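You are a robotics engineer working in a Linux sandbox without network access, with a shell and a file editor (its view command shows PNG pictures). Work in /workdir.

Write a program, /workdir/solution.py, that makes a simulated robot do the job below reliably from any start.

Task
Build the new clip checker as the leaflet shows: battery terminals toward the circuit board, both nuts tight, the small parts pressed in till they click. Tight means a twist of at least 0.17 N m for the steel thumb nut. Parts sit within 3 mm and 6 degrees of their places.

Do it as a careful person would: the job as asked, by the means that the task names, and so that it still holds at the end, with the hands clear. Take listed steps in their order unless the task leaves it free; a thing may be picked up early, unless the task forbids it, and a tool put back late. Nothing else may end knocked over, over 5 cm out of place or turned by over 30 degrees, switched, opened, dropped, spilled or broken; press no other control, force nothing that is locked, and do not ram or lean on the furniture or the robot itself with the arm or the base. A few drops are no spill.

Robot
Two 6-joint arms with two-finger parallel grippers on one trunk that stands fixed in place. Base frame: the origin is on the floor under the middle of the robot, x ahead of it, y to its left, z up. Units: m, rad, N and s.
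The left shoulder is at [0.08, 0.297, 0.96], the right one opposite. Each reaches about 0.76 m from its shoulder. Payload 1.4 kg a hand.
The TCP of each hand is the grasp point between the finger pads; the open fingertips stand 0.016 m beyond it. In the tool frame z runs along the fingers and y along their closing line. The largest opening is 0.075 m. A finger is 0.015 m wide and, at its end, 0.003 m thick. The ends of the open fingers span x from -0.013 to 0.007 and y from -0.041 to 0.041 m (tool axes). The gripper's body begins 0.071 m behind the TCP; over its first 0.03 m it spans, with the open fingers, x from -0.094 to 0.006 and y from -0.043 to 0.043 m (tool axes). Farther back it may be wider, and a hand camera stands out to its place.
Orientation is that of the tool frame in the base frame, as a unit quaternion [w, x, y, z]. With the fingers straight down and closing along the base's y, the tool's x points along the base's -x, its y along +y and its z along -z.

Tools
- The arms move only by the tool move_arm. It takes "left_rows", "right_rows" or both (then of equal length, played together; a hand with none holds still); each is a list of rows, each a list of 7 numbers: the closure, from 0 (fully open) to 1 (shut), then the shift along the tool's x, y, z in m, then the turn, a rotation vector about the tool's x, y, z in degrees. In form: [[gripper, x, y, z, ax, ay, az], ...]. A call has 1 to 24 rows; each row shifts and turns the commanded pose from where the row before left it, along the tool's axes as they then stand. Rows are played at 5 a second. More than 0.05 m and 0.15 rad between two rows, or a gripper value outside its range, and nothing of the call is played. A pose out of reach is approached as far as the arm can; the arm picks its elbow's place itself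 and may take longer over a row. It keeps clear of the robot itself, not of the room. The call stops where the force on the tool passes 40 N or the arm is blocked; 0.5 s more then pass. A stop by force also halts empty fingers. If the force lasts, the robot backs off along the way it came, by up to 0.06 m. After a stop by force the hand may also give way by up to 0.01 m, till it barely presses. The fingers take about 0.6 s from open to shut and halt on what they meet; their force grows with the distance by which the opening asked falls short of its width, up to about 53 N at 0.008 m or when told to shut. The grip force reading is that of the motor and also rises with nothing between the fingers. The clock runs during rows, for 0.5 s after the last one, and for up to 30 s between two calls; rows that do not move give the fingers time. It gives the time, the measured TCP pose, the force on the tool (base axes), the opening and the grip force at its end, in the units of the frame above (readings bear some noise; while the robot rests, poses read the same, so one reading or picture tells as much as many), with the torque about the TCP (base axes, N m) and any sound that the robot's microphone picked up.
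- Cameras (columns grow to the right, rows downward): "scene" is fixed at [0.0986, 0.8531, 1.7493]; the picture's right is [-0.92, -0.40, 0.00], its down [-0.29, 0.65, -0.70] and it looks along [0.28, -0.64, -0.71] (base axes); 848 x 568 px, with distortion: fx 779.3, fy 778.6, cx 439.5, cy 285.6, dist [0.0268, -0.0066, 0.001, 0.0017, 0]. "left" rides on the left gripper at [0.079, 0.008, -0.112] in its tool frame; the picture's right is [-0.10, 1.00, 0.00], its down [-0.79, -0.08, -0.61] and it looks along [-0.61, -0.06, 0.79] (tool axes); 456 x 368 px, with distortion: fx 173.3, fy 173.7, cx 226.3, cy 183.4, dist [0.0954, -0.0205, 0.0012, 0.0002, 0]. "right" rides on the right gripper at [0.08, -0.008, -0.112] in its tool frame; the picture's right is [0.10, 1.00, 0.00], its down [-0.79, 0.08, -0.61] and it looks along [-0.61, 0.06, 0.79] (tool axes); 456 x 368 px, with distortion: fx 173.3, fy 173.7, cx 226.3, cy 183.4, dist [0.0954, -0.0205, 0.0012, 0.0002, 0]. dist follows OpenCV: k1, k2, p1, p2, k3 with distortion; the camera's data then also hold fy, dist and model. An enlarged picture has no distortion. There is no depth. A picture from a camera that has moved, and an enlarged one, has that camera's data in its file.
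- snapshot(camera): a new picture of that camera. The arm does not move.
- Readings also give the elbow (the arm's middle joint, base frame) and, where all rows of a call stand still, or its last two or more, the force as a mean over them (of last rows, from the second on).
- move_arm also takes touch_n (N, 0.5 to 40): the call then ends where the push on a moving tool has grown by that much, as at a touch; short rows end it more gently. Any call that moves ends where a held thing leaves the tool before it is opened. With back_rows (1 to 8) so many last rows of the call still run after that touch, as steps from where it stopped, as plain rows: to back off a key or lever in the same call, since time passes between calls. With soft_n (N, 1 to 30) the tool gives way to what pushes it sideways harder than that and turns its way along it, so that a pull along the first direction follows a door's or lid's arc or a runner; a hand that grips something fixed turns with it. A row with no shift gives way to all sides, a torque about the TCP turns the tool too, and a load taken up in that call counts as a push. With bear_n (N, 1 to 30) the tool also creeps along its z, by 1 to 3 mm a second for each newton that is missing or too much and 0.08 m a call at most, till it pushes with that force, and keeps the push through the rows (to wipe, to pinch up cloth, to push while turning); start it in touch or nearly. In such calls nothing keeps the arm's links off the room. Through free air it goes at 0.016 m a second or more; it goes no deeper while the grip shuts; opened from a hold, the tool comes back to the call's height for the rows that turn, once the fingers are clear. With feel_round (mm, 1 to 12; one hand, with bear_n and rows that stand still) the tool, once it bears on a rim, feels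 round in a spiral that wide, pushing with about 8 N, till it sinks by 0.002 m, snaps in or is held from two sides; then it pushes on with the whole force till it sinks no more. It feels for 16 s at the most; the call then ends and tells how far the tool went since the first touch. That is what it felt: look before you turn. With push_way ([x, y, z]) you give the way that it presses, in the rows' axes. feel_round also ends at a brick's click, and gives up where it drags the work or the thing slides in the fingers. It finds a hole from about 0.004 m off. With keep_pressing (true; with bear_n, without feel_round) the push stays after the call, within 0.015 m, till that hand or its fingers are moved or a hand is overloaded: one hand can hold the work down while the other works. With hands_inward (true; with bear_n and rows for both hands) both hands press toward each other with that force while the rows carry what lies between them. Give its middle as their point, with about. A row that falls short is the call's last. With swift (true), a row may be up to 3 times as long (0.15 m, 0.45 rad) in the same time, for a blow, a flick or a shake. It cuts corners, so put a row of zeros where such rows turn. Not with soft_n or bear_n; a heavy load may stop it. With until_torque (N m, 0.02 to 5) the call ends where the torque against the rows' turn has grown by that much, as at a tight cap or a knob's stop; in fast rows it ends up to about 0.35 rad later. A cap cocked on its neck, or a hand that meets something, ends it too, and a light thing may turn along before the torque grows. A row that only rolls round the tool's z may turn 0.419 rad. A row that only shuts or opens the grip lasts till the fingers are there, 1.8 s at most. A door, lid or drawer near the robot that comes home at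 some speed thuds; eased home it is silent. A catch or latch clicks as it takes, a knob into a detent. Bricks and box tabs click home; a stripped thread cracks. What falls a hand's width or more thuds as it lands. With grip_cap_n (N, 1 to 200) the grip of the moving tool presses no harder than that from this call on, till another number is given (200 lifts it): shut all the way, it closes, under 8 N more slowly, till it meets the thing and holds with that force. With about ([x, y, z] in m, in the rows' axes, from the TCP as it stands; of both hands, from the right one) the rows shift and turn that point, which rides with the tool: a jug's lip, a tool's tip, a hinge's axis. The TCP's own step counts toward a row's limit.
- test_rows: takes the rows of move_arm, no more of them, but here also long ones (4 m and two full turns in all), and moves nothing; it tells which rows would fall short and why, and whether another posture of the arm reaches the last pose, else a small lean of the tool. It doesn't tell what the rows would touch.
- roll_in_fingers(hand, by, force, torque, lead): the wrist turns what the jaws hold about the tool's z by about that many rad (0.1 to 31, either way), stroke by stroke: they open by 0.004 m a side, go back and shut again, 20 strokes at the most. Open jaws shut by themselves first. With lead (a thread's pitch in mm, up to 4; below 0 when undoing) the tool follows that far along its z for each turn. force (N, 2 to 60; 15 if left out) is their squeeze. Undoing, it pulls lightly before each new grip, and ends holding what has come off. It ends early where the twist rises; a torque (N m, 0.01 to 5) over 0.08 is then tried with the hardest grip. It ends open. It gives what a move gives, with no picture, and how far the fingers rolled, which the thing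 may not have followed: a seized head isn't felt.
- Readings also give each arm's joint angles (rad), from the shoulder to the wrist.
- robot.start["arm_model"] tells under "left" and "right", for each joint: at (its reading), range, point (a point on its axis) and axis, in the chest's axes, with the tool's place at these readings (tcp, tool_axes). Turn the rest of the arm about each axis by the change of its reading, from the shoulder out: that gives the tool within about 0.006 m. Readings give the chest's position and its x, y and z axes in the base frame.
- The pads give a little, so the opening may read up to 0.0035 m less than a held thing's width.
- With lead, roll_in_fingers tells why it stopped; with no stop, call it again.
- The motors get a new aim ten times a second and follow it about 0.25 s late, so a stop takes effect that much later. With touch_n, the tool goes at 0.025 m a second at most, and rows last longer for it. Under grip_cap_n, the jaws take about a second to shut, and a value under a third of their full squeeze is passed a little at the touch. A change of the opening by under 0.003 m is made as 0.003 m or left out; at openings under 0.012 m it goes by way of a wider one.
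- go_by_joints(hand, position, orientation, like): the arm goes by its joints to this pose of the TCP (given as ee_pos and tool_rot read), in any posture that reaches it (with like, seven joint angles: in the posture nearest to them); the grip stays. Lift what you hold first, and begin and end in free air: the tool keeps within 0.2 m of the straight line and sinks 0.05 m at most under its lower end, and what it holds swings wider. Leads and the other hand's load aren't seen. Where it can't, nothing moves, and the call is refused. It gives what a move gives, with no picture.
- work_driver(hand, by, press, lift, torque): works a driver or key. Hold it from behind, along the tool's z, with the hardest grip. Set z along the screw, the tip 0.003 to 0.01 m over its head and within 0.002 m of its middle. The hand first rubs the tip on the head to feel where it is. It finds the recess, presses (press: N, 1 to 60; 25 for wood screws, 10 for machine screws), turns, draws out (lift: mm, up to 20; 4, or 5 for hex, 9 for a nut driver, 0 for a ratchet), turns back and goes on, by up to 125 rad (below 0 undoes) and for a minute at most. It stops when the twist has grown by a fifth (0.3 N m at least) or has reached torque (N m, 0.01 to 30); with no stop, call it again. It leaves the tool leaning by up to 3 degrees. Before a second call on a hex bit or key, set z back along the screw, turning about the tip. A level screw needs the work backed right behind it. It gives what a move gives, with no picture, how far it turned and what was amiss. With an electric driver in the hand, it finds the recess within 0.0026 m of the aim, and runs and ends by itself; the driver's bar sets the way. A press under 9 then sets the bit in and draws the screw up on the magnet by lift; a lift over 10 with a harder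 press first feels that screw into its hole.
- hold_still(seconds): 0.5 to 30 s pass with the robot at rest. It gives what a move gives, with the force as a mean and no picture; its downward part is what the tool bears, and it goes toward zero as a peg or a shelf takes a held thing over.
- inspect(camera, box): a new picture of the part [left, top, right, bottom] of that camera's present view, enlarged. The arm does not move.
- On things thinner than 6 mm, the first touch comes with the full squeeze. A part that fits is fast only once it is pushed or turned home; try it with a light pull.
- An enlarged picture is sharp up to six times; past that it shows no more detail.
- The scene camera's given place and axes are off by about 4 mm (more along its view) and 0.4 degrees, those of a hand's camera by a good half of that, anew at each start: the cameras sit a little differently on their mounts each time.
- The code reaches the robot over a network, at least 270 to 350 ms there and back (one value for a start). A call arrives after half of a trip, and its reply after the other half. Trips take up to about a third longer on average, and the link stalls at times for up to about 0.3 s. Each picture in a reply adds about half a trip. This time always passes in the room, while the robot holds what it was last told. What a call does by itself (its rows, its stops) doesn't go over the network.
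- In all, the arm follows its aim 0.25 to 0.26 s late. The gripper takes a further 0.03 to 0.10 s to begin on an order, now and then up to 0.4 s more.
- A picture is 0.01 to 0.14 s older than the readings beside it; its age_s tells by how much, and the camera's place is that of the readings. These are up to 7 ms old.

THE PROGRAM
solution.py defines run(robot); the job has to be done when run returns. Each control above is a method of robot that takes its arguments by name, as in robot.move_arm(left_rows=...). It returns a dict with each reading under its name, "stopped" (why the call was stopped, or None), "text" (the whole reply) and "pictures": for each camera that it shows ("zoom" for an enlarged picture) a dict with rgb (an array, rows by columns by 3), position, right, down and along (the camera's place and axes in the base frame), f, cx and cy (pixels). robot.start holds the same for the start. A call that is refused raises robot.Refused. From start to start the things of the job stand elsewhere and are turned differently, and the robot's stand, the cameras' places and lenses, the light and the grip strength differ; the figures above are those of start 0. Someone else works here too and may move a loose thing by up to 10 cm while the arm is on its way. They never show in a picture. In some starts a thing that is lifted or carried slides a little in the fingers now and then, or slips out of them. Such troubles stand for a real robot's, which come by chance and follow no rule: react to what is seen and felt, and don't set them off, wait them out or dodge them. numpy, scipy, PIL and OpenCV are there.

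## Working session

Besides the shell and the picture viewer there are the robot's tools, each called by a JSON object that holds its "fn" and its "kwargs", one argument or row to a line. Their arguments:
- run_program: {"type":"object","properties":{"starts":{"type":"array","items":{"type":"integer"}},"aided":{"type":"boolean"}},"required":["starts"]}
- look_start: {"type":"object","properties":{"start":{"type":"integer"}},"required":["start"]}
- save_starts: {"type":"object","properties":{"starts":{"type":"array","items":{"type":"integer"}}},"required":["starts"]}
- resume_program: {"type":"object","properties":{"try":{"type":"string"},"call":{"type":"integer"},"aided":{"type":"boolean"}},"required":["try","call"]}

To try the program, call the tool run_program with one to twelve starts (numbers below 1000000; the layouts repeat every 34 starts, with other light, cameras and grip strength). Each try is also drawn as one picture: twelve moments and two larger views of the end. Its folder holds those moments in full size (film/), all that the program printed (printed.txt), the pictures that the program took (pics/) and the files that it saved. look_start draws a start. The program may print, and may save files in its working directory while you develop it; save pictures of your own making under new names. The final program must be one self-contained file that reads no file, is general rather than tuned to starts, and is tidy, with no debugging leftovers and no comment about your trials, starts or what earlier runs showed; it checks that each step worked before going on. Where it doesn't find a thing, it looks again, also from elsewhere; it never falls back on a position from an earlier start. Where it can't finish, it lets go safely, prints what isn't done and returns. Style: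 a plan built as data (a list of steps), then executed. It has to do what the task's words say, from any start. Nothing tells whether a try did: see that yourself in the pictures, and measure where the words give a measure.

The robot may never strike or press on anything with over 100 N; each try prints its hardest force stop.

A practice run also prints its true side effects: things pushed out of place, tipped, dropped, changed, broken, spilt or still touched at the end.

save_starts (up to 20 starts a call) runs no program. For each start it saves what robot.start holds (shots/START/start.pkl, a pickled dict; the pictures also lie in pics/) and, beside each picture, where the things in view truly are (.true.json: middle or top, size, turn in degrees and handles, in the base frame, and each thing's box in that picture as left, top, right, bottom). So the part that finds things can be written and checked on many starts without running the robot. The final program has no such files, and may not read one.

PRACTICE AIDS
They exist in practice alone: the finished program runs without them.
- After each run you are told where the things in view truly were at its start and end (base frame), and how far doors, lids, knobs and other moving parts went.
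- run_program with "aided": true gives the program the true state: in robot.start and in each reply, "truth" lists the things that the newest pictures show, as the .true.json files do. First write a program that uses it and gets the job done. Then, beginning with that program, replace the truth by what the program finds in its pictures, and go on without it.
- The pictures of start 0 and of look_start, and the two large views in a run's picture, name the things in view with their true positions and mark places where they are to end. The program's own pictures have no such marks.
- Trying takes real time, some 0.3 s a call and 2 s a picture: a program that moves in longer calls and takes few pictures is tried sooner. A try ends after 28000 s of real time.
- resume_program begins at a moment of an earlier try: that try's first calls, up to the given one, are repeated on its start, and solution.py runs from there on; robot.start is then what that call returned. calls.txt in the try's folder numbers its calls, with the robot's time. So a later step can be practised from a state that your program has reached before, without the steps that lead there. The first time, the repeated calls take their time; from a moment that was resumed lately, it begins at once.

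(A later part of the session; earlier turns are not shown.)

```bash
cd /workdir/dev; cat src/j_building.py src/k_plan.py; cat x_build.py
```

```text
# ---------------------------------------------------------------- Fitting the parts

# How far above its place a part rests before it is fixed in each way.
RISE = {'lay': 0.0, 'press': 1.5 * MM, 'screw': 6 * MM}
PECKS = np.array([(0, 0), (1, 0.3), (-0.7, 0.8), (-0.3, -1), (0.8, -0.9), (0, 0)]) * MM
ASIDES = np.array([(0, 0, 0), (0, 60, 0), (0, -60, 0), (-60, 0, 0), (60, 0, 30), (-40, 80, 30), (-40, -80, 30)]) * MM
NUT_TORQUE, PITCH = 0.24, 1 * MM


class Builder(Handler):
    """Carries out the steps of the plan."""

    def place_of(self, step):
        """The pose that a step's part is to have, in the case's frame."""
        return self.bench.seats[step.host] @ shift(*np.array(step.place) * MM - KINDS[step.part].shape.low[2] * UP)

    def sits(self, step, part, rise, slack=1.0):
        """Whether a part sits straight in its place, or above it by no more than rise."""
        goal = self.bench.case @ self.place_of(step)
        miss = offset(goal, part.kind.nearest(part.pose, goal))
        tilt = slack * (2.5 if step.fixing == 'lay' else 7) * DEG
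        height = rise + slack * max(1.4, 0.18 * step.depth) * MM
        return norm(miss[:2]) < 2.7 * MM and miss[2] < height and norm(miss[3:]) < tilt

    def sight_case_past(self, part, grip, T, radius):
        """The case's pose as seen while the part hovers over the pose T, or beside it if it hides the case."""
        arm, fits = grip.arm, []
        ahead = rot(2, np.arctan2(*(T @ grip.seat)[1::-1, 0]))
        for aside in ASIDES @ ahead.T:
            there = shift(*aside) @ T
            if not aside.any() or arm.leeway(shift(z=HOVER) @ there @ grip.seat) > 0.03:
                self.hover(part, grip, there)
                fits += filter(None, [self.spot_case(arm, T[:3, 3], radius, self.bench.case, part)])
            if fits and fits[-1].length > PLAIN_VIEW:
                break
        if aside.any():
            self.hover(part, grip, T)
        return best_of(fits).pose if fits else self.bench.case

    def insert(self, step, part, grip, T):
        """Lowers the held part to the pose T, anew if it lands on a rim. Gives the tool's pose there."""
        arm, seat, reach = grip.arm, inv(self.bench.case) @ T, 0.04 + 0.7 * part.kind.shape.radius
        case, depth, highest = self.sight_case_past(part, grip, T, reach), step.depth * MM - RISE[step.fixing], 0
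        for k, aside in enumerate(PECKS):
            arm.glide(shift(z=depth + 7 * MM) @ case @ seat @ grip.seat, 5 * MM)
            self.sight_held(part, grip)
            case = self.sight_case(arm, T[:3, 3], reach, case, part)
            tool, foot = case @ seat @ grip.seat, move(inv(grip.seat), part.kind.shape.low[2] * UP)
            arm.settle(shift(*aside, depth + 4.5 * MM) @ tool, 0.8 * MM, foot, 10)
            if norm(arm.miss(shift(*aside) @ tool, foot)[:2]) > 3 * MM:
                break
            height = arm.lower(shift(*aside) @ tool, 3 * MM, foot)
            trace('  lowered', height * 1e3, 'miss', arm.miss(tool, foot) * 1e3)  # dev
            if height < max((2.6 + 0.3 * k) * MM, highest - depth + 1 * MM):
                return tool
            highest = max(highest, height)
        part.failed.append((arm, T @ grip.seat))
        raise Trouble(f'the {part.name} does not go into its place')

    @staticmethod
    def press(arm, tool, point, most):
        """Pushes down harder and harder, till something snaps or the tool slides off."""
        start = arm.miss(tool, point)[2]
        for force in range(8, most + 1, 4):
            if arm.snapped or start - arm.miss(tool, point)[2] > (5 + 0.35 * force) * MM:
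                break
            with suppress(Trouble):
                arm.bear(force, tool, point)
            trace('    press', force, arm.miss(tool, point) * 1e3, offset(tool, arm.pose)[3:] / DEG, 'F', arm.force, 'lag', arm.ordered - arm.joints)  # dev

    def bring(self, step, part):
        """Takes a part to its place, or to where it can be gripped better. Tells whether it snapped in."""
        goal = shift(z=RISE[step.fixing]) @ self.bench.case @ self.place_of(step)
        doubtful = step.fixing != 'lay' and self.bench.over_case(part.pose[:3, 3])
        route = Route(self.arms, self.bench, part, goal, (4, 8) if step.depth < 4 else (3,), 50 * doubtful)
        grip = route.take(1.5 * MM) or route.take(0)
        shove = grip is None and not self.bench.over_case(part.pose[:3, 3]) and route.shove()
        if shove:
            trace('SHOVE', part.name, shove[0].name, 'cost', route.cost, 'lean', np.arccos(-shove[1][0, 2, 2]) / DEG, 'way', (shove[1][-1] - shove[1][0])[:3, 3] * 1e3)  # dev
            self.shove(part, *shove)
            return False
        grip = grip or route.take(-1.5 * MM) or route.take(-3 * MM) or route.take(-4.5 * MM)
        if grip is None:
            part.lose()
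            raise Trouble(f'there is no way to bring the {part.name} to its place')
        arm = grip.arm
        trace('ROUTE', part.name, arm.name, 'cost', route.cost, route.parts, 'direct', route.aim is not None, 'lean', np.arccos(min(-grip.origin[2, 2], 1)) / DEG, 'opening', grip.opening, 'tip', move(grip.seat, FINGERTIP * UP) * 1e3)  # dev
        arm.sounds = []
        try:
            self.pick(part, grip)
            T, final, opening = route.give(grip)
            trace('  give', final, T[:3, 3] * 1e3, 'tilt', np.arccos(min(abs(T[2, 2]), 1)) / DEG, 'lean', np.arccos(-(T @ grip.seat)[2, 2]) / DEG, 'opening', opening, 'q', arm.joints_for(T @ grip.seat))  # dev
            if not final:
                self.put_aside(part, grip, T, opening)
                if doubtful:
                    part.lose()
                return False
            tool = self.insert(step, part, grip, T)
            foot = move(inv(grip.seat), part.kind.shape.low[2] * UP)
            if step.fixing == 'press':
                arm.shut(200)
                self.press(arm, tool, foot, 20 if wrist_lever(arm, tool, foot) < 0.06 else 0)
            self.let_go(part, grip, opening)
        except Trouble:
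            self.give_up_grip(part, grip)
            raise
        if step.fixing == 'press' and arm.snapped:
            return True
        self.measure(part, goal)
        return False

    def push_home(self, part):
        """Presses a part that stands in its socket with the fingertips. Tells whether it snapped in."""
        arm, tool, point = pushing_pose(self.arms, self.bench.relief(part), part)
        part.failed.append((arm, tool))
        tool = self.approach(part, arm, tool, part.kind.fingertip_gap + 2 * MM, 20 * MM)
        arm.sounds = []
        with suppress(Trouble):
            arm.glide(raised(tool, 6 * MM), 5 * MM)
            arm.settle(raised(tool, 6 * MM), 1 * MM, point)
            if arm.lower(tool, 5 * MM, point) > -5 * MM:
                self.press(arm, tool, point, 36)
            arm.bear(0, arm.pose, point)
        self.back_off(arm)
        if not arm.snapped:
            self.measure(part, part.pose)
        return arm.snapped

    def screw_down(self, step, part):
        """Turns a nut that sits on its stud, stroke by stroke. Tells whether it is down and tight."""
        goal = self.bench.case @ self.place_of(step)
        arm, seats = longest_stroke(self.arms, self.bench.relief(part), goal)
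        turns, opening, stops = (len(seats) - 1) * STROKE_STEP / 360, NUT_WIDTH + 11 * MM, 0
        T = part.pose = shift(z=part.pose[2, 3] - goal[2, 3]) @ goal
        trace('STROKE', arm.name, turns * 360, 'lean', np.arccos(-seats[0][2, 2]) / DEG)  # dev
        self.travel(arm, arm.joints_for(raised(T @ seats[0])))
        arm.open_to(opening)
        T = pose(goal[:3, :3], self.sight_part(arm, part, T)[:3, 3])
        arm.glide(raised(T @ seats[0], 16 * MM))
        arm.settle(raised(T @ seats[0], 16 * MM), 1.5 * MM)
        arm.glide(T @ seats[0], 4 * MM)
        for _ in range(int(7 / turns) + 4):
            arm.settle(T @ seats[0], 1.5 * MM, tries=3)
            arm.shut(200)
            if abs(arm.opening - NUT_WIDTH + 2 * MM) > 3 * MM:
                raise Trouble('the fingers miss the nut')
            path = arm.joints_for(shift(z=np.linspace(0, -turns * PITCH - 1 * MM, len(seats))) @ T @ seats)
            stops = stops + 1 if arm.twist(path[1:], NUT_TORQUE) else 0
            trace('  stroke', stops, 'miss', offset(T @ seats[-1], arm.pose) / deviation(1, 1), 'F', arm.force, 'M', arm.moment)  # dev
            arm.open_to(opening)
            if stops == 2:
                break
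            arm.sweep(np.r_[[arm.ordered], path[np.argmin(norm(path - arm.joints, axis=1))::-1]])
            T = shift(z=-turns * PITCH * (not stops)) @ T
            seen = self.spot_part(arm, part, T)
            if seen is not None and norm((seen - T)[:3, 3]) < 8 * MM:
                T = shift(*(seen - T)[:3, 3] / 3) @ T
        arm.glide(raised(arm.pose))
        self.measure(part, shift(z=min(T[2, 3] - goal[2, 3], RISE['screw']) * (stops < 2)) @ goal)
        return stops == 2 and self.sits(step, part, 1 * MM)

    def choose(self, step):
        """The loose part for a step: one that is known to lie near its place, if there is a choice."""
        goal = self.bench.case @ self.place_of(step)
        return min((part for part in self.bench.parts if part.name == step.part),
                   key=lambda part: np.inf if part.pose is None else norm((part.pose - goal)[:3, 3]))

    def carry_out(self, step):
        """Works on a step from whatever the cameras show, till its part is fixed in its place."""
        part, done, slack, tries = self.choose(step), False, 1.0, 0
        for _ in range(22):
            try:
                if part.pose is None:
                    self.find_again(part)
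                if tries > 2 or not self.sits(step, part, RISE[step.fixing] * 1.3, slack):
                    slack, tries = min(slack + 0.35 * self.bench.over_case(part.pose[:3, 3]), 2), 0
                    done = self.bring(step, part)
                elif step.fixing == 'press':
                    tries += 1
                    done = self.push_home(part)
                    if part.kind.deceptive and not done and (tries > 2 or self.sits(step, part, -0.7 * MM)):
                        part.pose = part.pose @ pose(UPSIDE_DOWN)
                else:
                    done = step.fixing == 'lay' or self.screw_down(step, part)
            except Trouble as trouble:
                print(f'{step.part}: {trouble}')
                trace('TROUBLE', trouble)  # dev
                self.back_off(self.active)
            if done:
                self.bench.build_in(part, self.place_of(step))
                return
        raise Hopeless(f'the {step.part} does not get fixed in its place')

    def withdraw(self):
        """Takes the hands clear of the work."""
        if self.active is not None:
            with suppress(Trouble, Hopeless):
                self.back_off(self.active)
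                self.activate(None)
                for arm in self.arms:
                    arm.jump(arm.home)
# ---------------------------------------------------------------- The plan

@dataclass(frozen=True)
class Step:
    """Brings a part to a place on its host (mm: x, y and the height of its foot) and fixes it there in some way.

    depth is how far the part goes down after its foot has reached the rim or the pegs that guide it.
    """
    part: str
    host: str
    place: tuple
    depth: float
    fixing: str


PLAN = [
    Step('battery', 'case', (-34, -26, 4), 3, 'lay'),
    Step('ballast', 'case', (-35, 26, 4), 3, 'lay'),
    Step('circuit board', 'case', (31, 0, 10), 9, 'lay'),
    Step('buzzer', 'circuit board', (14, -14.1, 2), 5, 'press'),
    Step('relay', 'circuit board', (14, 21, 2), 5, 'press'),
    Step('panel', 'case', (0, 0, 38), 16, 'lay'),
    Step('nut', 'case', (-70, 12, 41.7), 12.3, 'screw'),
    Step('nut', 'case', (70, 12, 41.7), 12.3, 'screw'),
    Step('key top', 'panel', (19, -43, 3.5), 5, 'press'),
    Step('rocker', 'panel', (-35, -37, 3.5), 5, 'press'),
    Step('nest', 'panel', (-25, 18, 3.5), 11, 'press'),
    Step('red lens', 'panel', (22, -16, 3.5), 5, 'press'),
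    Step('green lens', 'panel', (22, 12, 3.5), 5, 'press'),
    Step('orange lens', 'panel', (22, 40, 3.5), 5, 'press'),
]


def run(robot):
    builder, to_do = Builder(robot, Bench([Part(step.part) for step in PLAN])), list(PLAN)
    try:
        builder.get_bearings()
        builder.survey()
        while to_do:
            builder.carry_out(to_do[0])
            to_do.pop(0)
        print('The clip checker is built.')
    except (Trouble, Hopeless) as reason:
        print(f'Stopped, because {reason}. Not fitted: {", ".join(step.part for step in to_do)}.')
    finally:
        builder.withdraw()
def run(robot):
    import traceback
    robot=Counted(robot)
    F=Builder(robot,Bench([Part(s.part) for s in PLAN])); cache=f'/workdir/cache/{start_no()}.pkl'
    try:
        first=0
        if RESUME: first=resume(F,RESUME)
        elif os.path.exists(cache) and CACHE: load_state(F,cache); F.active=F.arms[0]
        else:
            F.get_bearings(); F.survey(); save_state(F,cache)
        for k,step in enumerate(PLAN):
            if k<first or k not in STEPS: continue
            trace('STEP',k,step.part,'cpu',time.process_time(),'real',time.time()-STATE['t0']); checkpoint(F,k)
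            F.carry_out(step); checkpoint(F,k+1)
        trace('DONE cpu',time.process_time(),'real',time.time()-STATE['t0'])
    except Exception: trace(traceback.format_exc()); print('failed')
    F.withdraw()
RESUME=None; STEPS=range(14); CACHE=False
```

```bash
cd /workdir/dev; cat src/d_arm.py src/e_bench.py
```

```text
# ---------------------------------------------------------------- The arms

LOW = np.array([-2.583, -1.535, 0.26, -1.535, 0.035, -2.059])
HIGH = np.array([3.019, 2.059, 3.054, 1.535, 3.106, 2.059])
UPPER_ARM, FOREARM, FOREARM_RISE = 0.264, np.hypot(0.245, 0.06), np.arctan2(0.06, 0.245)
WRIST_DROP, WRIST_TO_TCP = 0.074, np.array([0.044, 0.0, 0.1663])
DOWN = np.diag([-1.0, 1.0, -1.0])
STIFFNESS = np.array([80.0, 80, 80, 10, 10, 10])
DRAG = np.array([3, 6, 5, 4, 5, 4]) * 1e-3
MOST_LAG, REACH_RESERVE = 0.155, 7 * MM
WRIST_MOTORS = np.r_[grid([-35, 0, 45, 88], [-33, 0, 33], [-40, 25]), grid([-38, 38], [-40, 40], [50, 105])] * MM

# Deviations of an arm's faults: joint zeros, sag and play of the joints, its foot's place, and its hand's seat.
FAULTS = np.r_[[0.035] * 6, 1e-5, 0.02, 0.02, 0.12, 0.1, 1e-5, [0.001] * 6, [0.008] * 3, [0.002] * 3, [0.005] * 3]


def links(side, q):
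    """The poses of the wrist (before its last two joints) and of the tool; side is 1 for the left arm, else -1."""
    heading = rot(2, -side * q[..., 0])
    upper, fore = q[..., 1], q[..., 1] + q[..., 2] - np.pi / 2 - FOREARM_RISE
    pitch = q[..., 1] + q[..., 2] + q[..., 3] - np.pi
    out = 0.02 + UPPER_ARM * np.sin(upper) + FOREARM * np.cos(fore) - WRIST_DROP * np.sin(pitch)
    rise = UPPER_ARM * np.cos(upper) - FOREARM * np.sin(fore) - WRIST_DROP * np.cos(pitch)
    centre = heading[..., 0] * out[..., None] + UP * rise[..., None] + (0.06, 0.3 * side, 0.96)
    wrist = heading @ rot(1, pitch)
    tool = wrist @ rot(0, side * (q[..., 4] - np.pi / 2)) @ rot(2, side * q[..., 5]) @ DOWN
    return pose(wrist, centre), pose(tool, centre + tool @ WRIST_TO_TCP)


def forward(side, q):
    return links(side, q)[1]


def inverse(side, T, farther=0.0):
    """The joint angles for a pose of the tool, or for one that lies farther out from the shoulder."""
    centre = T[..., :3, 3] - T[..., :3, :3] @ WRIST_TO_TCP - (0.06, 0.3 * side, 0.96)
    heading = np.arctan2(centre[..., 1], centre[..., 0])
    M = rot(2, -heading) @ T[..., :3, :3] @ DOWN
    pitch, roll = np.arctan2(M[..., 0, 2], M[..., 2, 2]), np.arctan2(M[..., 1, 0], M[..., 1, 1])
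    lean = -np.arcsin(np.clip(M[..., 1, 2], -1, 1))
    out = np.hypot(centre[..., 0], centre[..., 1]) + farther - 0.02 + WRIST_DROP * np.sin(pitch)
    rise = centre[..., 2] + WRIST_DROP * np.cos(pitch)
    bend = np.arccos(np.clip((out ** 2 + rise ** 2 - UPPER_ARM ** 2 - FOREARM ** 2) / (2 * UPPER_ARM * FOREARM), -1, 1))
    shoulder = np.arctan2(out, rise) - np.arctan2(FOREARM * np.sin(bend), UPPER_ARM + FOREARM * np.cos(bend))
    elbow = bend + FOREARM_RISE
    return np.stack([-side * heading, shoulder, elbow, pitch + np.pi - shoulder - elbow, np.pi / 2 + side * lean,
                     side * roll], -1)


def leeway(q):
    """How far the joints are from their nearest limit."""
    return np.minimum(q - LOW, HIGH - q).min(-1)


def point_rates(side, q, point):
    """How fast a point of the tool moves with each joint: one row a joint."""
    places = forward(side, q[..., None, :] + 1e-5 * np.eye(7, 6, -1)) @ np.r_[point, 1]
    return (places[..., 1:, :3] - places[..., :1, :3]) / 1e-5


def eased(path):
    """A path from its first point on, sped up and slowed down so gently that the soft arm does not swing."""
    weights = np.convolve(np.ones(3) / 3, np.ones(4) / 4)
    padded = np.pad(path, ((4, 6), (0, 0)), 'edge')
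    return np.transpose([np.convolve(column, weights, 'valid') for column in padded.T])


def camera_pose(shot):
    axes = Rotation.from_matrix(np.c_[shot['right'], shot['down'], shot['along']]).as_matrix()
    return pose(axes, shot['position'])


class Arm:
    """One arm with its camera. It turns readings into true poses, and true poses into rows."""

    def __init__(self, robot, name):
        self.robot, self.name, self.side = robot, name, 1 if name == 'left' else -1
        self.read(robot.start)
        self.lens = robot.start['pictures'][name]
        self.eye = inv(forward(self.side, self.joints)) @ camera_pose(self.lens)
        self.faults = np.zeros(len(FAULTS))
        self.home, self.ordered, self.in_step = self.joints, self.joints, False
        self.closure, self.squeeze = 0.0, 200
        self.sounds, self.stops, self.white = [], 0, np.full(3, 128.0)

    def read(self, reply):
        """Takes the joints from a reply, and sharpens their rounded readings by the finer one of the tool's place."""
        q = np.delete(reply[self.name + '_joint angles'], 2)
        rates, miss = point_rates(self.side, q, (0, 0, 0)), reply[self.name + '_ee_pos'] - forward(self.side, q)[:3, 3]
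        self.joints = q + rates @ np.linalg.solve(rates.T @ rates + 0.08 * np.eye(3), miss)
        self.opening = reply[self.name + '_gripper_width']
        self.force = np.array(reply.get(self.name + '_mean force', reply[self.name + '_force']))
        self.moment = np.array(reply[self.name + '_moment'])

    def bent(self, q, lag, faults):
        """What the true joint angles have beyond the readings q, while the motors pull ahead by lag."""
        levers = point_rates(self.side, q, (-0.044, 0, -0.12))[..., 2]
        return faults[:6] - faults[6:12] * levers + faults[12:18] * np.tanh(lag / 0.002)

    def true_pose(self, q, lag=0.0, faults=None):
        faults = self.faults if faults is None else faults
        chain = forward(self.side, q + self.bent(q, lag, faults))
        return shift(*faults[18:21]) @ chain @ nudge(np.eye(4), faults[21:])

    def joints_for(self, T, rounds=2):
        """The readings at which the tool truly stands at T."""
        q = true = inverse(self.side, shift(*-self.faults[18:21]) @ T @ inv(nudge(np.eye(4), self.faults[21:])))
        for _ in range(rounds):
            q = true - self.bent(q, 0.0, self.faults)
        return q

    def rough_joints(self, T):
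        return inverse(self.side, shift(*-self.faults[18:21]) @ T) - self.faults[:6]

    def leeway(self, T):
        """How far the joints stay from their limits at T, both as they are read and as they may truly be."""
        read = self.rough_joints(T)
        true = inverse(self.side, T, REACH_RESERVE)
        return np.minimum(np.minimum(leeway(read), read[..., 2] - 0.37), leeway(true) + 0.04 * (true[..., 2] > LOW[2]))

    def lifted(self, tools, lift):
        """Joint angles for poses raised by lift; the tool leans outward where it would else be out of reach."""
        tools = shift(z=lift) @ tools
        for _ in range(20):
            q = inverse(self.side, tools, REACH_RESERVE + 3 * MM)
            short = (q[:, 2] < 0.45) | (q[:, 3] > HIGH[3] - 0.02)
            axis = rot(2, -self.side * q[:, 0])[..., 1]
            tools = nudge(tools, np.c_[0 * axis, -1.5 * DEG * axis] * short[:, None])
        return np.clip(self.joints_for(tools), LOW + 0.01, HIGH - 0.01)

    @property
    def pose(self):
        return self.true_pose(self.joints, self.ordered - self.joints)

    @property
    def astray(self):
        """Whether the arm is farther from where it was ordered than friction explains."""
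        miss = offset(*forward(self.side, np.array([self.ordered, self.joints])))
        return norm(miss[:3]) > 8 * MM or norm(miss[3:]) > 3 * DEG

    @property
    def holding(self):
        return self.closure == 1 and self.opening > 5 * MM

    @property
    def snapped(self):
        """Whether a part was heard to snap in, and not to pop out again."""
        return [sound for sound in self.sounds if sound in ('snap', 'pop')][-1:] == ['snap']

    def call(self, control, **arguments):
        try:
            reply = getattr(self.robot, control)(**arguments)
        except self.robot.Refused as refusal:
            raise Trouble(f'{control} was refused: {refusal}') from refusal
        self.sounds += re.findall(r'\w+', ' '.join(re.findall('heard:(.*)', reply['text'])))
        return reply

    def jump(self, q):
        """Goes to joint angles through free air, which also tells for sure what the arm was last ordered."""
        T = forward(self.side, q)
        x, y, z, w = Rotation.from_matrix(T[:3, :3]).as_quat().tolist()
        reply = self.call('go_by_joints', hand=self.name, position=T[:3, 3].tolist(), orientation=[w, x, y, z],
                          like=np.insert(q, 2, 0).tolist())
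        self.read(reply)
        self.ordered, self.in_step = (self.joints, False) if reply['stopped'] else (q, True)

    def play(self, path, closure=None, **options):
        """Orders the joints along a path, one row or more for each of its points."""
        self.closure = self.closure if closure is None else closure
        points = [self.ordered]
        for q in np.clip(path, LOW - 0.02, HIGH + 0.02):
            for count in itertools.count(1):
                between = np.linspace(points[-1], q, count + 1)
                tools = forward(self.side, between)
                steps = norm(offset(tools[:-1], tools[1:]).reshape(-1, 2, 3), axis=2)
                if (steps <= (0.047, 0.142)).all():
                    break
            points += list(between[1:])
        tools = forward(self.side, np.array(points))
        steps = inv(tools[:-1]) @ tools[1:]
        rows = np.c_[np.full(len(steps), self.closure), steps[:, :3, 3], turn_of(steps) / DEG]
        for first in range(0, len(rows), 24):
            reply = self.call('move_arm', **{self.name + '_rows': rows[first:first + 24].tolist()},
                              grip_cap_n=self.squeeze, **options)
            self.read(reply)
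            self.ordered = points[min(first + 24, len(rows))]
            trace_call(self, reply)  # dev
            gave_way = (self.ordered - self.joints)[1] > 0.9 * MOST_LAG and self.force[2] < 12
            self.stops = self.stops + 1 if reply['stopped'] else 0
            if reply['stopped'] or gave_way:
                self.ordered, self.in_step = self.joints, False
                if self.stops > 6:
                    raise Hopeless(f'the {self.name} arm is stuck')
                raise Trouble(f'the {self.name} arm was stopped: {reply["stopped"] or "it gave way"}')

    def sweep(self, way):
        """Follows a way of joint angles at an even pace, in eased stretches."""
        tools = forward(self.side, way)
        steps = np.c_[norm(offset(tools[:-1], tools[1:]).reshape(-1, 2, 3), axis=2), abs(np.diff(way[:, 1:3], axis=0))]
        effort = np.r_[0, np.cumsum((steps / (0.045, 0.135, 0.05, 0.07)).max(1))]
        stops = np.linspace(0, effort[-1], int(effort[-1]) + 2)
        path = np.transpose([np.interp(stops, effort, column) for column in way.T])
        for first in range(0, len(path) - 1, 18):
            self.play(eased(np.r_[[self.ordered], path[first + 1:first + 19]]))

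    def twist(self, path, torque):
        """Follows a path of joint angles till the torque against it has grown by so much. Tells whether it has."""
        try:
            self.play(eased(np.r_[[self.ordered], path]), until_torque=torque)
        except Trouble as stop:
            if 'torque grew' not in str(stop):
                raise
            return True
        return False

    def open_to(self, opening):
        closure = float(np.clip(1 - opening / WIDEST, 0, 1))
        if abs(closure - self.closure) > 0.01:
            self.play([self.ordered] * 2, closure)

    def shut(self, squeeze):
        self.squeeze = squeeze
        self.play([self.ordered] * 5, 1.0)

    def glide(self, T, pace=8 * MM):
        """Moves the tool to T along a straight line, by so much a row."""
        now = self.pose
        way = offset(now, T)
        count = int(max(norm(way[:3]) / pace, norm(way[3:]) / (8 * pace))) + 1
        path = self.joints_for(nudge(now, np.linspace(0, 1, count + 1)[:, None] * way))
        path += self.joints - path[0]
        lag = DRAG * np.clip(np.diff(path, axis=0) * count / 0.004, -1, 1)
        self.play(eased(np.r_[[self.ordered], path[1:] + lag]))

    def correct(self, T, onward):
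        """Orders half of the way that the tool still lacks to T, and all of the way from there to onward."""
        here, there, after = self.joints_for(np.array([self.pose, T, onward]))
        self.play([self.ordered + (there - here) / 2 + after - there])

    def miss(self, T, point):
        """Where a point of the tool is, from where the pose T would put it."""
        return (self.pose - T)[:3] @ np.r_[point, 1]

    def settle(self, T, within, point=FINGERTIP * UP, tries=6):
        """Corrects what friction leaves over, till a point of the tool is where T puts it."""
        for _ in range(tries):
            if norm(self.miss(T, point) * (1, 1, 0.5)) > within:
                self.correct(T, T)

    def lower(self, T, beyond, point):
        """Lowers the tool in small steps till it meets something or is so far beyond T. Gives its height over T."""
        height = self.miss(T, point)[2]
        for _ in range(40):
            self.correct(shift(z=height) @ T, shift(z=height - 1.5 * MM) @ T)
            before, height = height, self.miss(T, point)[2]
            lag = (forward(self.side, self.joints) - forward(self.side, self.ordered))[2] @ np.r_[point, 1]
            trace('    lower', self.miss(T, point) * 1e3, 'lag', lag * 1e3, 'F', self.force)  # dev
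            if height < -beyond or (lag > 7 * MM and before - height < 0.7 * MM):
                break
        return height

    def bear(self, force, T, point):
        """Pushes straight down with a point of the tool, which stays in line with the pose T.

        More force than the shoulder holds for long is given for a moment only.
        """
        here, there = self.joints_for(np.array([self.pose, shift(z=self.miss(T, point)[2]) @ T]))
        rest, give = self.joints + there - here, -point_rates(self.side, self.joints, point)[:, 2] / STIFFNESS
        lasting = min(force, MOST_LAG / give[1])
        path = np.linspace(self.ordered, rest + lasting * give, 4)[1:]
        self.play(np.r_[path, [rest + force * give] * 2, path[-1:], path[-1:]] if force > lasting else path)

    def picture(self, point, radius):
        """An enlarged picture of what lies within radius of a point."""
        local = move(inv(self.pose @ self.eye), point)
        ray = local[:2] / local[2]
        spread = 1 + ray @ ray * (self.lens['dist'][0] + ray @ ray * self.lens['dist'][1])
        size = np.array(self.lens['rgb'].shape[1::-1])
        half = size * np.clip(self.lens['f'] * radius * norm(local) / local[2] ** 2 / size[1], 1 / 12, 1 / 2)
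        middle = np.clip((self.lens['cx'], self.lens['cy']) + self.lens['f'] * ray * spread, half, size - half)
        box = np.r_[middle - half, middle + half].round().astype(int).tolist()
        shot = self.call('inspect', camera=self.name, box=box)['pictures']['zoom']
        picture = Picture(shot['rgb'], shot['f'], (shot['cx'], shot['cy']), self.pose @ self.eye, self.white)
        trace_picture(self, picture)  # dev
        return picture

    def find_fingers(self):
        """Corrects the camera's mount by where it sees the open fingers."""
        picture = self.picture(self.pose[:3, 3], 0.05)
        shape, spread = fingers(self.opening), deviation(2.5, 0.2)
        fit = polish(shape, refine(shape, self.pose, [picture], spread), [picture], spread, spread / 2, 6, self.pose)
        trace_fit('fingers', shape, fit, [picture])  # dev
        if fit.share > 0.25:
            self.eye = inv(fit.pose) @ picture.camera

    def calibrate(self, sightings, case, anchored):
        """Fits the faults to sightings of the case (joints, lag, its pose in the camera). Gives the case's pose."""
        q, lag, seen = (np.array(column) for column in zip(*sightings))
        loose = deviation((50, 50, 0), (0, 0, 6)) * (not anchored)

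        def misses(x):
            faults = x[6:] * FAULTS
            found = self.true_pose(q, lag, faults) @ self.eye @ seen
            miss = offset(found, nudge(case, x[:6] * loose)) / deviation(0.5, 0.15)
            return np.r_[(miss / (1 + (miss / 3) ** 2) ** 0.25).ravel(), x]

        x = least_squares(misses, np.r_[np.zeros(6), self.faults / FAULTS], max_nfev=40).x
        self.faults = x[6:] * FAULTS
        self.residual = misses(x)[:6 * len(q)].reshape(-1, 6) * deviation(0.5, 0.15)  # dev
        return nudge(case, x[:6] * loose)
# ---------------------------------------------------------------- The parts and the bench

HALF_TURN = [np.eye(3), rot(2, np.pi)]
SPINS = list(rot(2, np.arange(24) * 15 * DEG))
UPRIGHT, ON_END, ON_SIDE, UPSIDE_DOWN = np.eye(3), rot(1, np.pi / 2), rot(0, np.pi / 2), rot(1, np.pi)
ANY_FACE, ROUND_FACES = [UPRIGHT, ON_END, ON_SIDE, UPSIDE_DOWN], [UPRIGHT, ON_END, UPSIDE_DOWN]


@dataclass(eq=False)
class Kind:
    """A sort of part: its shape and tint, the turns that leave it as it was, and the faces it can rest on.

    The tint tells how much redder and bluer than white it is, and lightest how light it may be beside white.
    The fingers take it by a box of the size grip about grip_at (mm), and stay above floor (mm) if it has one.
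    plainness tells how well one picture shows its distance and tilt, from 0 to 1.
    A deceptive part looks the same upside down, but fits only the right way up.
    """
    shape: Shape
    tint: tuple
    symmetry: list
    rests: list
    grip: tuple
    grip_at: tuple = (0, 0, 0)
    floor: float = None
    squeeze: float = 45
    lightest: float = np.inf
    plainness: float = 1.0
    deceptive: bool = False

    @property
    def round(self):
        return len(self.symmetry) >= len(SPINS)

    @property
    def fingertip_gap(self):
        """How far apart the fingers are when they push the part."""
        return 0.45 * min(self.grip[:2]) * MM

    def colour_miss(self, picture, points):
        """How far the colour at some points of a picture is from this kind's, which glare may pale."""
        colour = picture.colour(points)
        level = np.log((colour + 10) / (picture.white + 10))
        miss = norm(level[::2] - level[1] - np.linspace(0.45, 1.05, 13)[:, None] * self.tint, axis=1).min()
        return miss + max(colour.mean() / picture.white.mean() - self.lightest, 0)

    def has_colour(self, pictures, T):
        return any(self.colour_miss(picture, move(T, 0.7 * self.shape.points)) < 0.14 for picture in pictures)

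    @cached_property
    def look_alikes(self):
        """The turns about the part's middle that change how it lies, but hardly its outline."""
        size, middle = self.shape.high - self.shape.low, shift(*(self.shape.high + self.shape.low) / 2)
        turns = Rotation.create_group('O').as_matrix().round()
        turns = sorted((R for R in turns if abs(abs(R) @ size - size).max() < 3.5 * MM), key=lambda R: -np.trace(R))
        return middle @ pose(self.distinct(turns)) @ inv(middle)

    def distinct(self, turns):
        """Those of the turns that the part's symmetry does not make the same as an earlier one."""
        found = {}
        for R in turns:
            alike = (R @ np.array(self.symmetry))[:, :, 2 * self.round:].round(3)
            found.setdefault(min(tuple(S.ravel()) for S in alike), R)
        return np.array(list(found.values()))

    def resembles(self, other):
        return self.tint == other.tint and abs(self.shape.radius - other.shape.radius) < 5 * MM

    def nearest(self, T, wanted):
        """Of the poses that look like T, the one that is turned least from wanted."""
        alike = T @ pose(self.symmetry)
        T = alike[np.argmax(np.sum(alike[:, :3, :3] * wanted[:3, :3], (1, 2)))]
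        if self.round:
            return nudge(pose(wanted[:3, :3], T[:3, 3]), np.r_[0, 0, 0, swing(wanted[:3, 2], T[:3, 2])])
        return T

    @lru_cache(None)
    def orientations(self, step, tilts=()):
        """All distinct ways to lie on a face or tilted from it by one of the tilts, step degrees apart."""
        leans = [np.eye(3)] + [rot(axis, sign * tilt * DEG) for tilt in tilts
                               for axis, sign in ([(1, 1), (1, -1)] if self.round else grid([0, 1], [1, -1]))]
        return self.distinct(rot(2, yaw * DEG) @ lean @ rest
                             for lean, rest, yaw in itertools.product(leans, self.rests, np.arange(0, 360, step)))

    def levelled(self, T, within):
        """The pose turned to lie flat on a face, if it is within so many degrees of that."""
        ups = np.array([rest[2] @ alike for rest in self.rests for alike in self.symmetry])
        up = ups[np.argmax(ups @ T[2, :3])]
        if self.round and abs(up[2]) < 0.5:
            up = unit(T[2, :3] * (1, 1, 0))
        turn = swing(T[:3, :3] @ up, UP)
        return nudge(T, np.r_[0, 0, 0, turn]) if norm(turn) < within * DEG else None

    def resting(self, R, place, level):
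        """Poses with these orientations over a place, with their lowest point on a level."""
        return pose(R, np.r_[place[:2], level] - UP * (R[..., 2, :] @ self.shape.points.T).min(-1)[..., None])


def both_ways(symmetry):
    return symmetry + [R @ rot(0, np.pi) for R in symmetry]


GREY = (0.03, 0.0)
KINDS = {
    'panel': Kind(PANEL, GREY, [UPRIGHT], [UPRIGHT], (37.8, 35.7, 11), (-25, 18, 9), floor=5),
    'circuit board': Kind(BOARD, (-0.5, -0.42), [UPRIGHT], [UPRIGHT], (14.8, 21.8, 16.6), (-13.6, 0, 10.3),
                          floor=7.4, squeeze=30),
    'battery': Kind(BATTERY, GREY, both_ways([UPRIGHT]), [UPRIGHT, ON_SIDE], (46, 26, 17), (-1.5, 0, 0), squeeze=30),
    'ballast': Kind(BALLAST, GREY, both_ways(HALF_TURN), [UPRIGHT, ON_SIDE], (50, 30, 16)),
    'nest': Kind(NEST, (-0.29, 0.23), HALF_TURN, ANY_FACE, (30, 28, 22.6)),
    'nut': Kind(NUT, GREY, SPINS, ROUND_FACES, (24.4, 24.4, 9), (0, 0, 2), squeeze=30),
    'rocker': Kind(ROCKER, GREY, HALF_TURN, ANY_FACE, (22, 15, 15), (0, 0, -1.5), lightest=0.6, plainness=0.4),
    'relay': Kind(RELAY, (0.62, -0.88), HALF_TURN, ANY_FACE, (15, 19, 18), plainness=0.25),
    'key top': Kind(KEY, (-0.46, 0.56), SPINS, ROUND_FACES, (18, 18, 15), plainness=0.6, deceptive=True),
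    'buzzer': Kind(BUZZER, GREY, SPINS, ROUND_FACES, (16, 16, 15), (0, 0, 0.5), lightest=0.62, plainness=0.25),
    **{colour + ' lens': Kind(LENS, tint, SPINS, ROUND_FACES, (14, 14, 13), (0, 0, -1.6), plainness=0.1)
       for colour, tint in (('red', (1.2, -0.13)), ('green', (-0.96, -0.63)), ('orange', (0.37, -1.2)))},
}


@dataclass(eq=False)
class Part:
    """A loose part: its pose if that is known, where it last was and its top pointed, and the grips that failed."""
    name: str
    pose: np.ndarray = None
    last: np.ndarray = None
    top: tuple = (0, 0, 1)
    failed: list = field(default_factory=list)

    def lose(self):
        if self.pose is not None:
            self.pose, self.last, self.top = None, self.pose[:3, 3], self.pose[:3, 2]

    def see(self, T):
        """Takes on a pose from pictures. They do not tell a deceptive part's ends apart, so these stay as they were."""
        top = self.top if self.pose is None else self.pose[:3, 2]
        self.pose = T @ pose(UPSIDE_DOWN) if self.kind.deceptive and T[:3, 2] @ top < 0 else T

    @property
    def kind(self):
        return KINDS[self.name]


def slabs(sizes):
    """Boxes that stand on the table, each from its length, width, top, x and y."""
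    return Shape(*[boxed(length, width, [(0, -10), (0, top), (None, top)], x, y) for length, width, top, x, y in sizes])


# Heights of the table and of the mat that carries the case; what stands round the case, in its frame.
TABLE, MAT = 0.740, 0.7497
MAT_SIZE, MAT_MIDDLE = np.array([510, 310]), np.array([0, -45])
WORK_AREA, WIDER_AREA = np.array([[[-310, -250], [305, 188]], [[-390, -258], [385, 215]]]) * MM
CORNER_BLOCKS = slabs([(36, 13, 13, 75 * i, 66.5 * j) for i, j in grid([-1, 1], [-1, 1])]
                      + [(13, 36, 13, 86.5 * i, 55 * j) for i, j in grid([-1, 1], [-1, 1])])
MAT_SLAB = slabs([(*MAT_SIZE, 0, *MAT_MIDDLE)])
SURROUNDINGS = slabs([(220, 220, 30, -388, -48), (170, 190, 90, -390, -48), (220, 210, 32, 386, -55)]
                     + [(620, 300, 25 * k, 40, 325 + 10 * k) for k in range(1, 14)])
SHELF_FRONT, SHELF_TOP, TALLEST_PART = 0.166, 0.862, 0.021


class Relief:
    """The height of everything on the bench, a cell to a millimetre.

    Its layers are exact, grown a little (near), grown more (wide), and high enough for a part anywhere (safe).
    """
    CORNER, CELLS = np.array([-0.2, -0.8]), np.array([1300, 1600])

    def __init__(self, things, surroundings=(), clearing=None):
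        """clearing is a point round which the surroundings are known to leave the table bare."""
        self.exact = np.full(self.CELLS, TABLE, np.float32)
        self.draw(surroundings)
        if clearing is not None:
            cv2.circle(self.exact, self.cells(clearing)[::-1].tolist(), 32, TABLE, -1)
        self.draw(things)
        self.exact[:int((SHELF_FRONT - self.CORNER[0]) / MM)] = SHELF_TOP
        for shoulder in self.cells(np.array([(0.06, 0.3), (0.06, -0.3)])):
            cv2.circle(self.exact, shoulder[::-1].tolist(), 65, 1.0, -1)
        self.near, self.wide = (cv2.dilate(self.exact, cv2.getStructuringElement(cv2.MORPH_ELLIPSE, (n, n)))
                                for n in (5, 13))
        self.safe = np.maximum(self.wide, MAT + TALLEST_PART)

    def draw(self, things):
        tops = [quad for shape, T in things for quad in move(T, shape.quads)[shape.normals @ T[2, :3] > 0.05]]
        for quad in sorted(tops, key=lambda quad: quad[:, 2].max()):
            cv2.fillConvexPoly(self.exact, self.cells(quad)[:, ::-1].astype(np.int32), float(quad[:, 2].max()))

    def cells(self, points):
        return np.clip(((points[..., :2] - self.CORNER) / MM + 0.5).astype(int), 0, self.CELLS - 1)

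    def height(self, layer, points):
        cells = self.cells(points)
        return layer[cells[..., 0], cells[..., 1]]

    def gap(self, layer, T, points):
        """How far points, carried by each pose, stay above a layer."""
        points = move(T, points)
        return (points[..., 2] - self.height(layer, points)).min(-1)

    def hides(self, points, eyes):
        """Whether something stands between points and the eyes that look at them."""
        sight = points + np.linspace(0.1, 0.7, 25)[:, None, None] * (eyes - points)
        return (sight[..., 2] < self.height(self.exact, sight)).any(0)

    def room(self, arm, tools, opening, layer, tight=False):
        """The gap under the fingers' ends, by the given layer, and under the rest of the hand, for each pose."""
        ends, rest = hand_points(round(opening / MM))
        wrists = links(arm.side, inverse(arm.side, tools))[0]
        return self.gap(layer, tools, ends), np.minimum(self.gap(self.near if tight else self.wide, tools, rest),
                                                        self.gap(self.wide, wrists, WRIST_MOTORS))


class Bench:
    """What is known of the things on the table: the loose parts, and the case with all that is built into it."""

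    def __init__(self, parts):
        self.parts, self.case = parts, None
        self.assembly, self.seats = CASE, {'case': np.eye(4)}

    def build_in(self, part, seat):
        """Notes that a part now sits at this pose in the case's frame."""
        self.parts.remove(part)
        self.seats[part.name] = seat
        self.assembly = self.assembly.joined(part.kind.shape, seat)

    def things(self, without=None):
        loose = [(part.kind.shape, part.pose) for part in self.parts if part.pose is not None and part is not without]
        return [(self.assembly, self.case)] + loose

    def relief(self, without=None, clearing=None):
        if without is not None and without.pose is not None:
            clearing = without.pose[:3, 3]
        return Relief(self.things(without) + [(CORNER_BLOCKS, self.case), (MAT_SLAB, self.case)],
                      [(SURROUNDINGS, self.case)], clearing)

    def over_case(self, point, border=0.0):
        return bool((abs(move(inv(self.case), point)[:2]) < CASE.high[:2] + border).all())

    def within(self, area, points):
        places = move(inv(self.case), points)[..., :2]
        return ((places > area[0]) & (places < area[1])).all(-1)

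    def mat_depth(self, point):
        """How far a point lies inside the mat's rim; below zero outside it."""
        return (MAT_SIZE * MM / 2 - abs(move(inv(self.case), point)[..., :2] - MAT_MIDDLE * MM)).min(-1)
```

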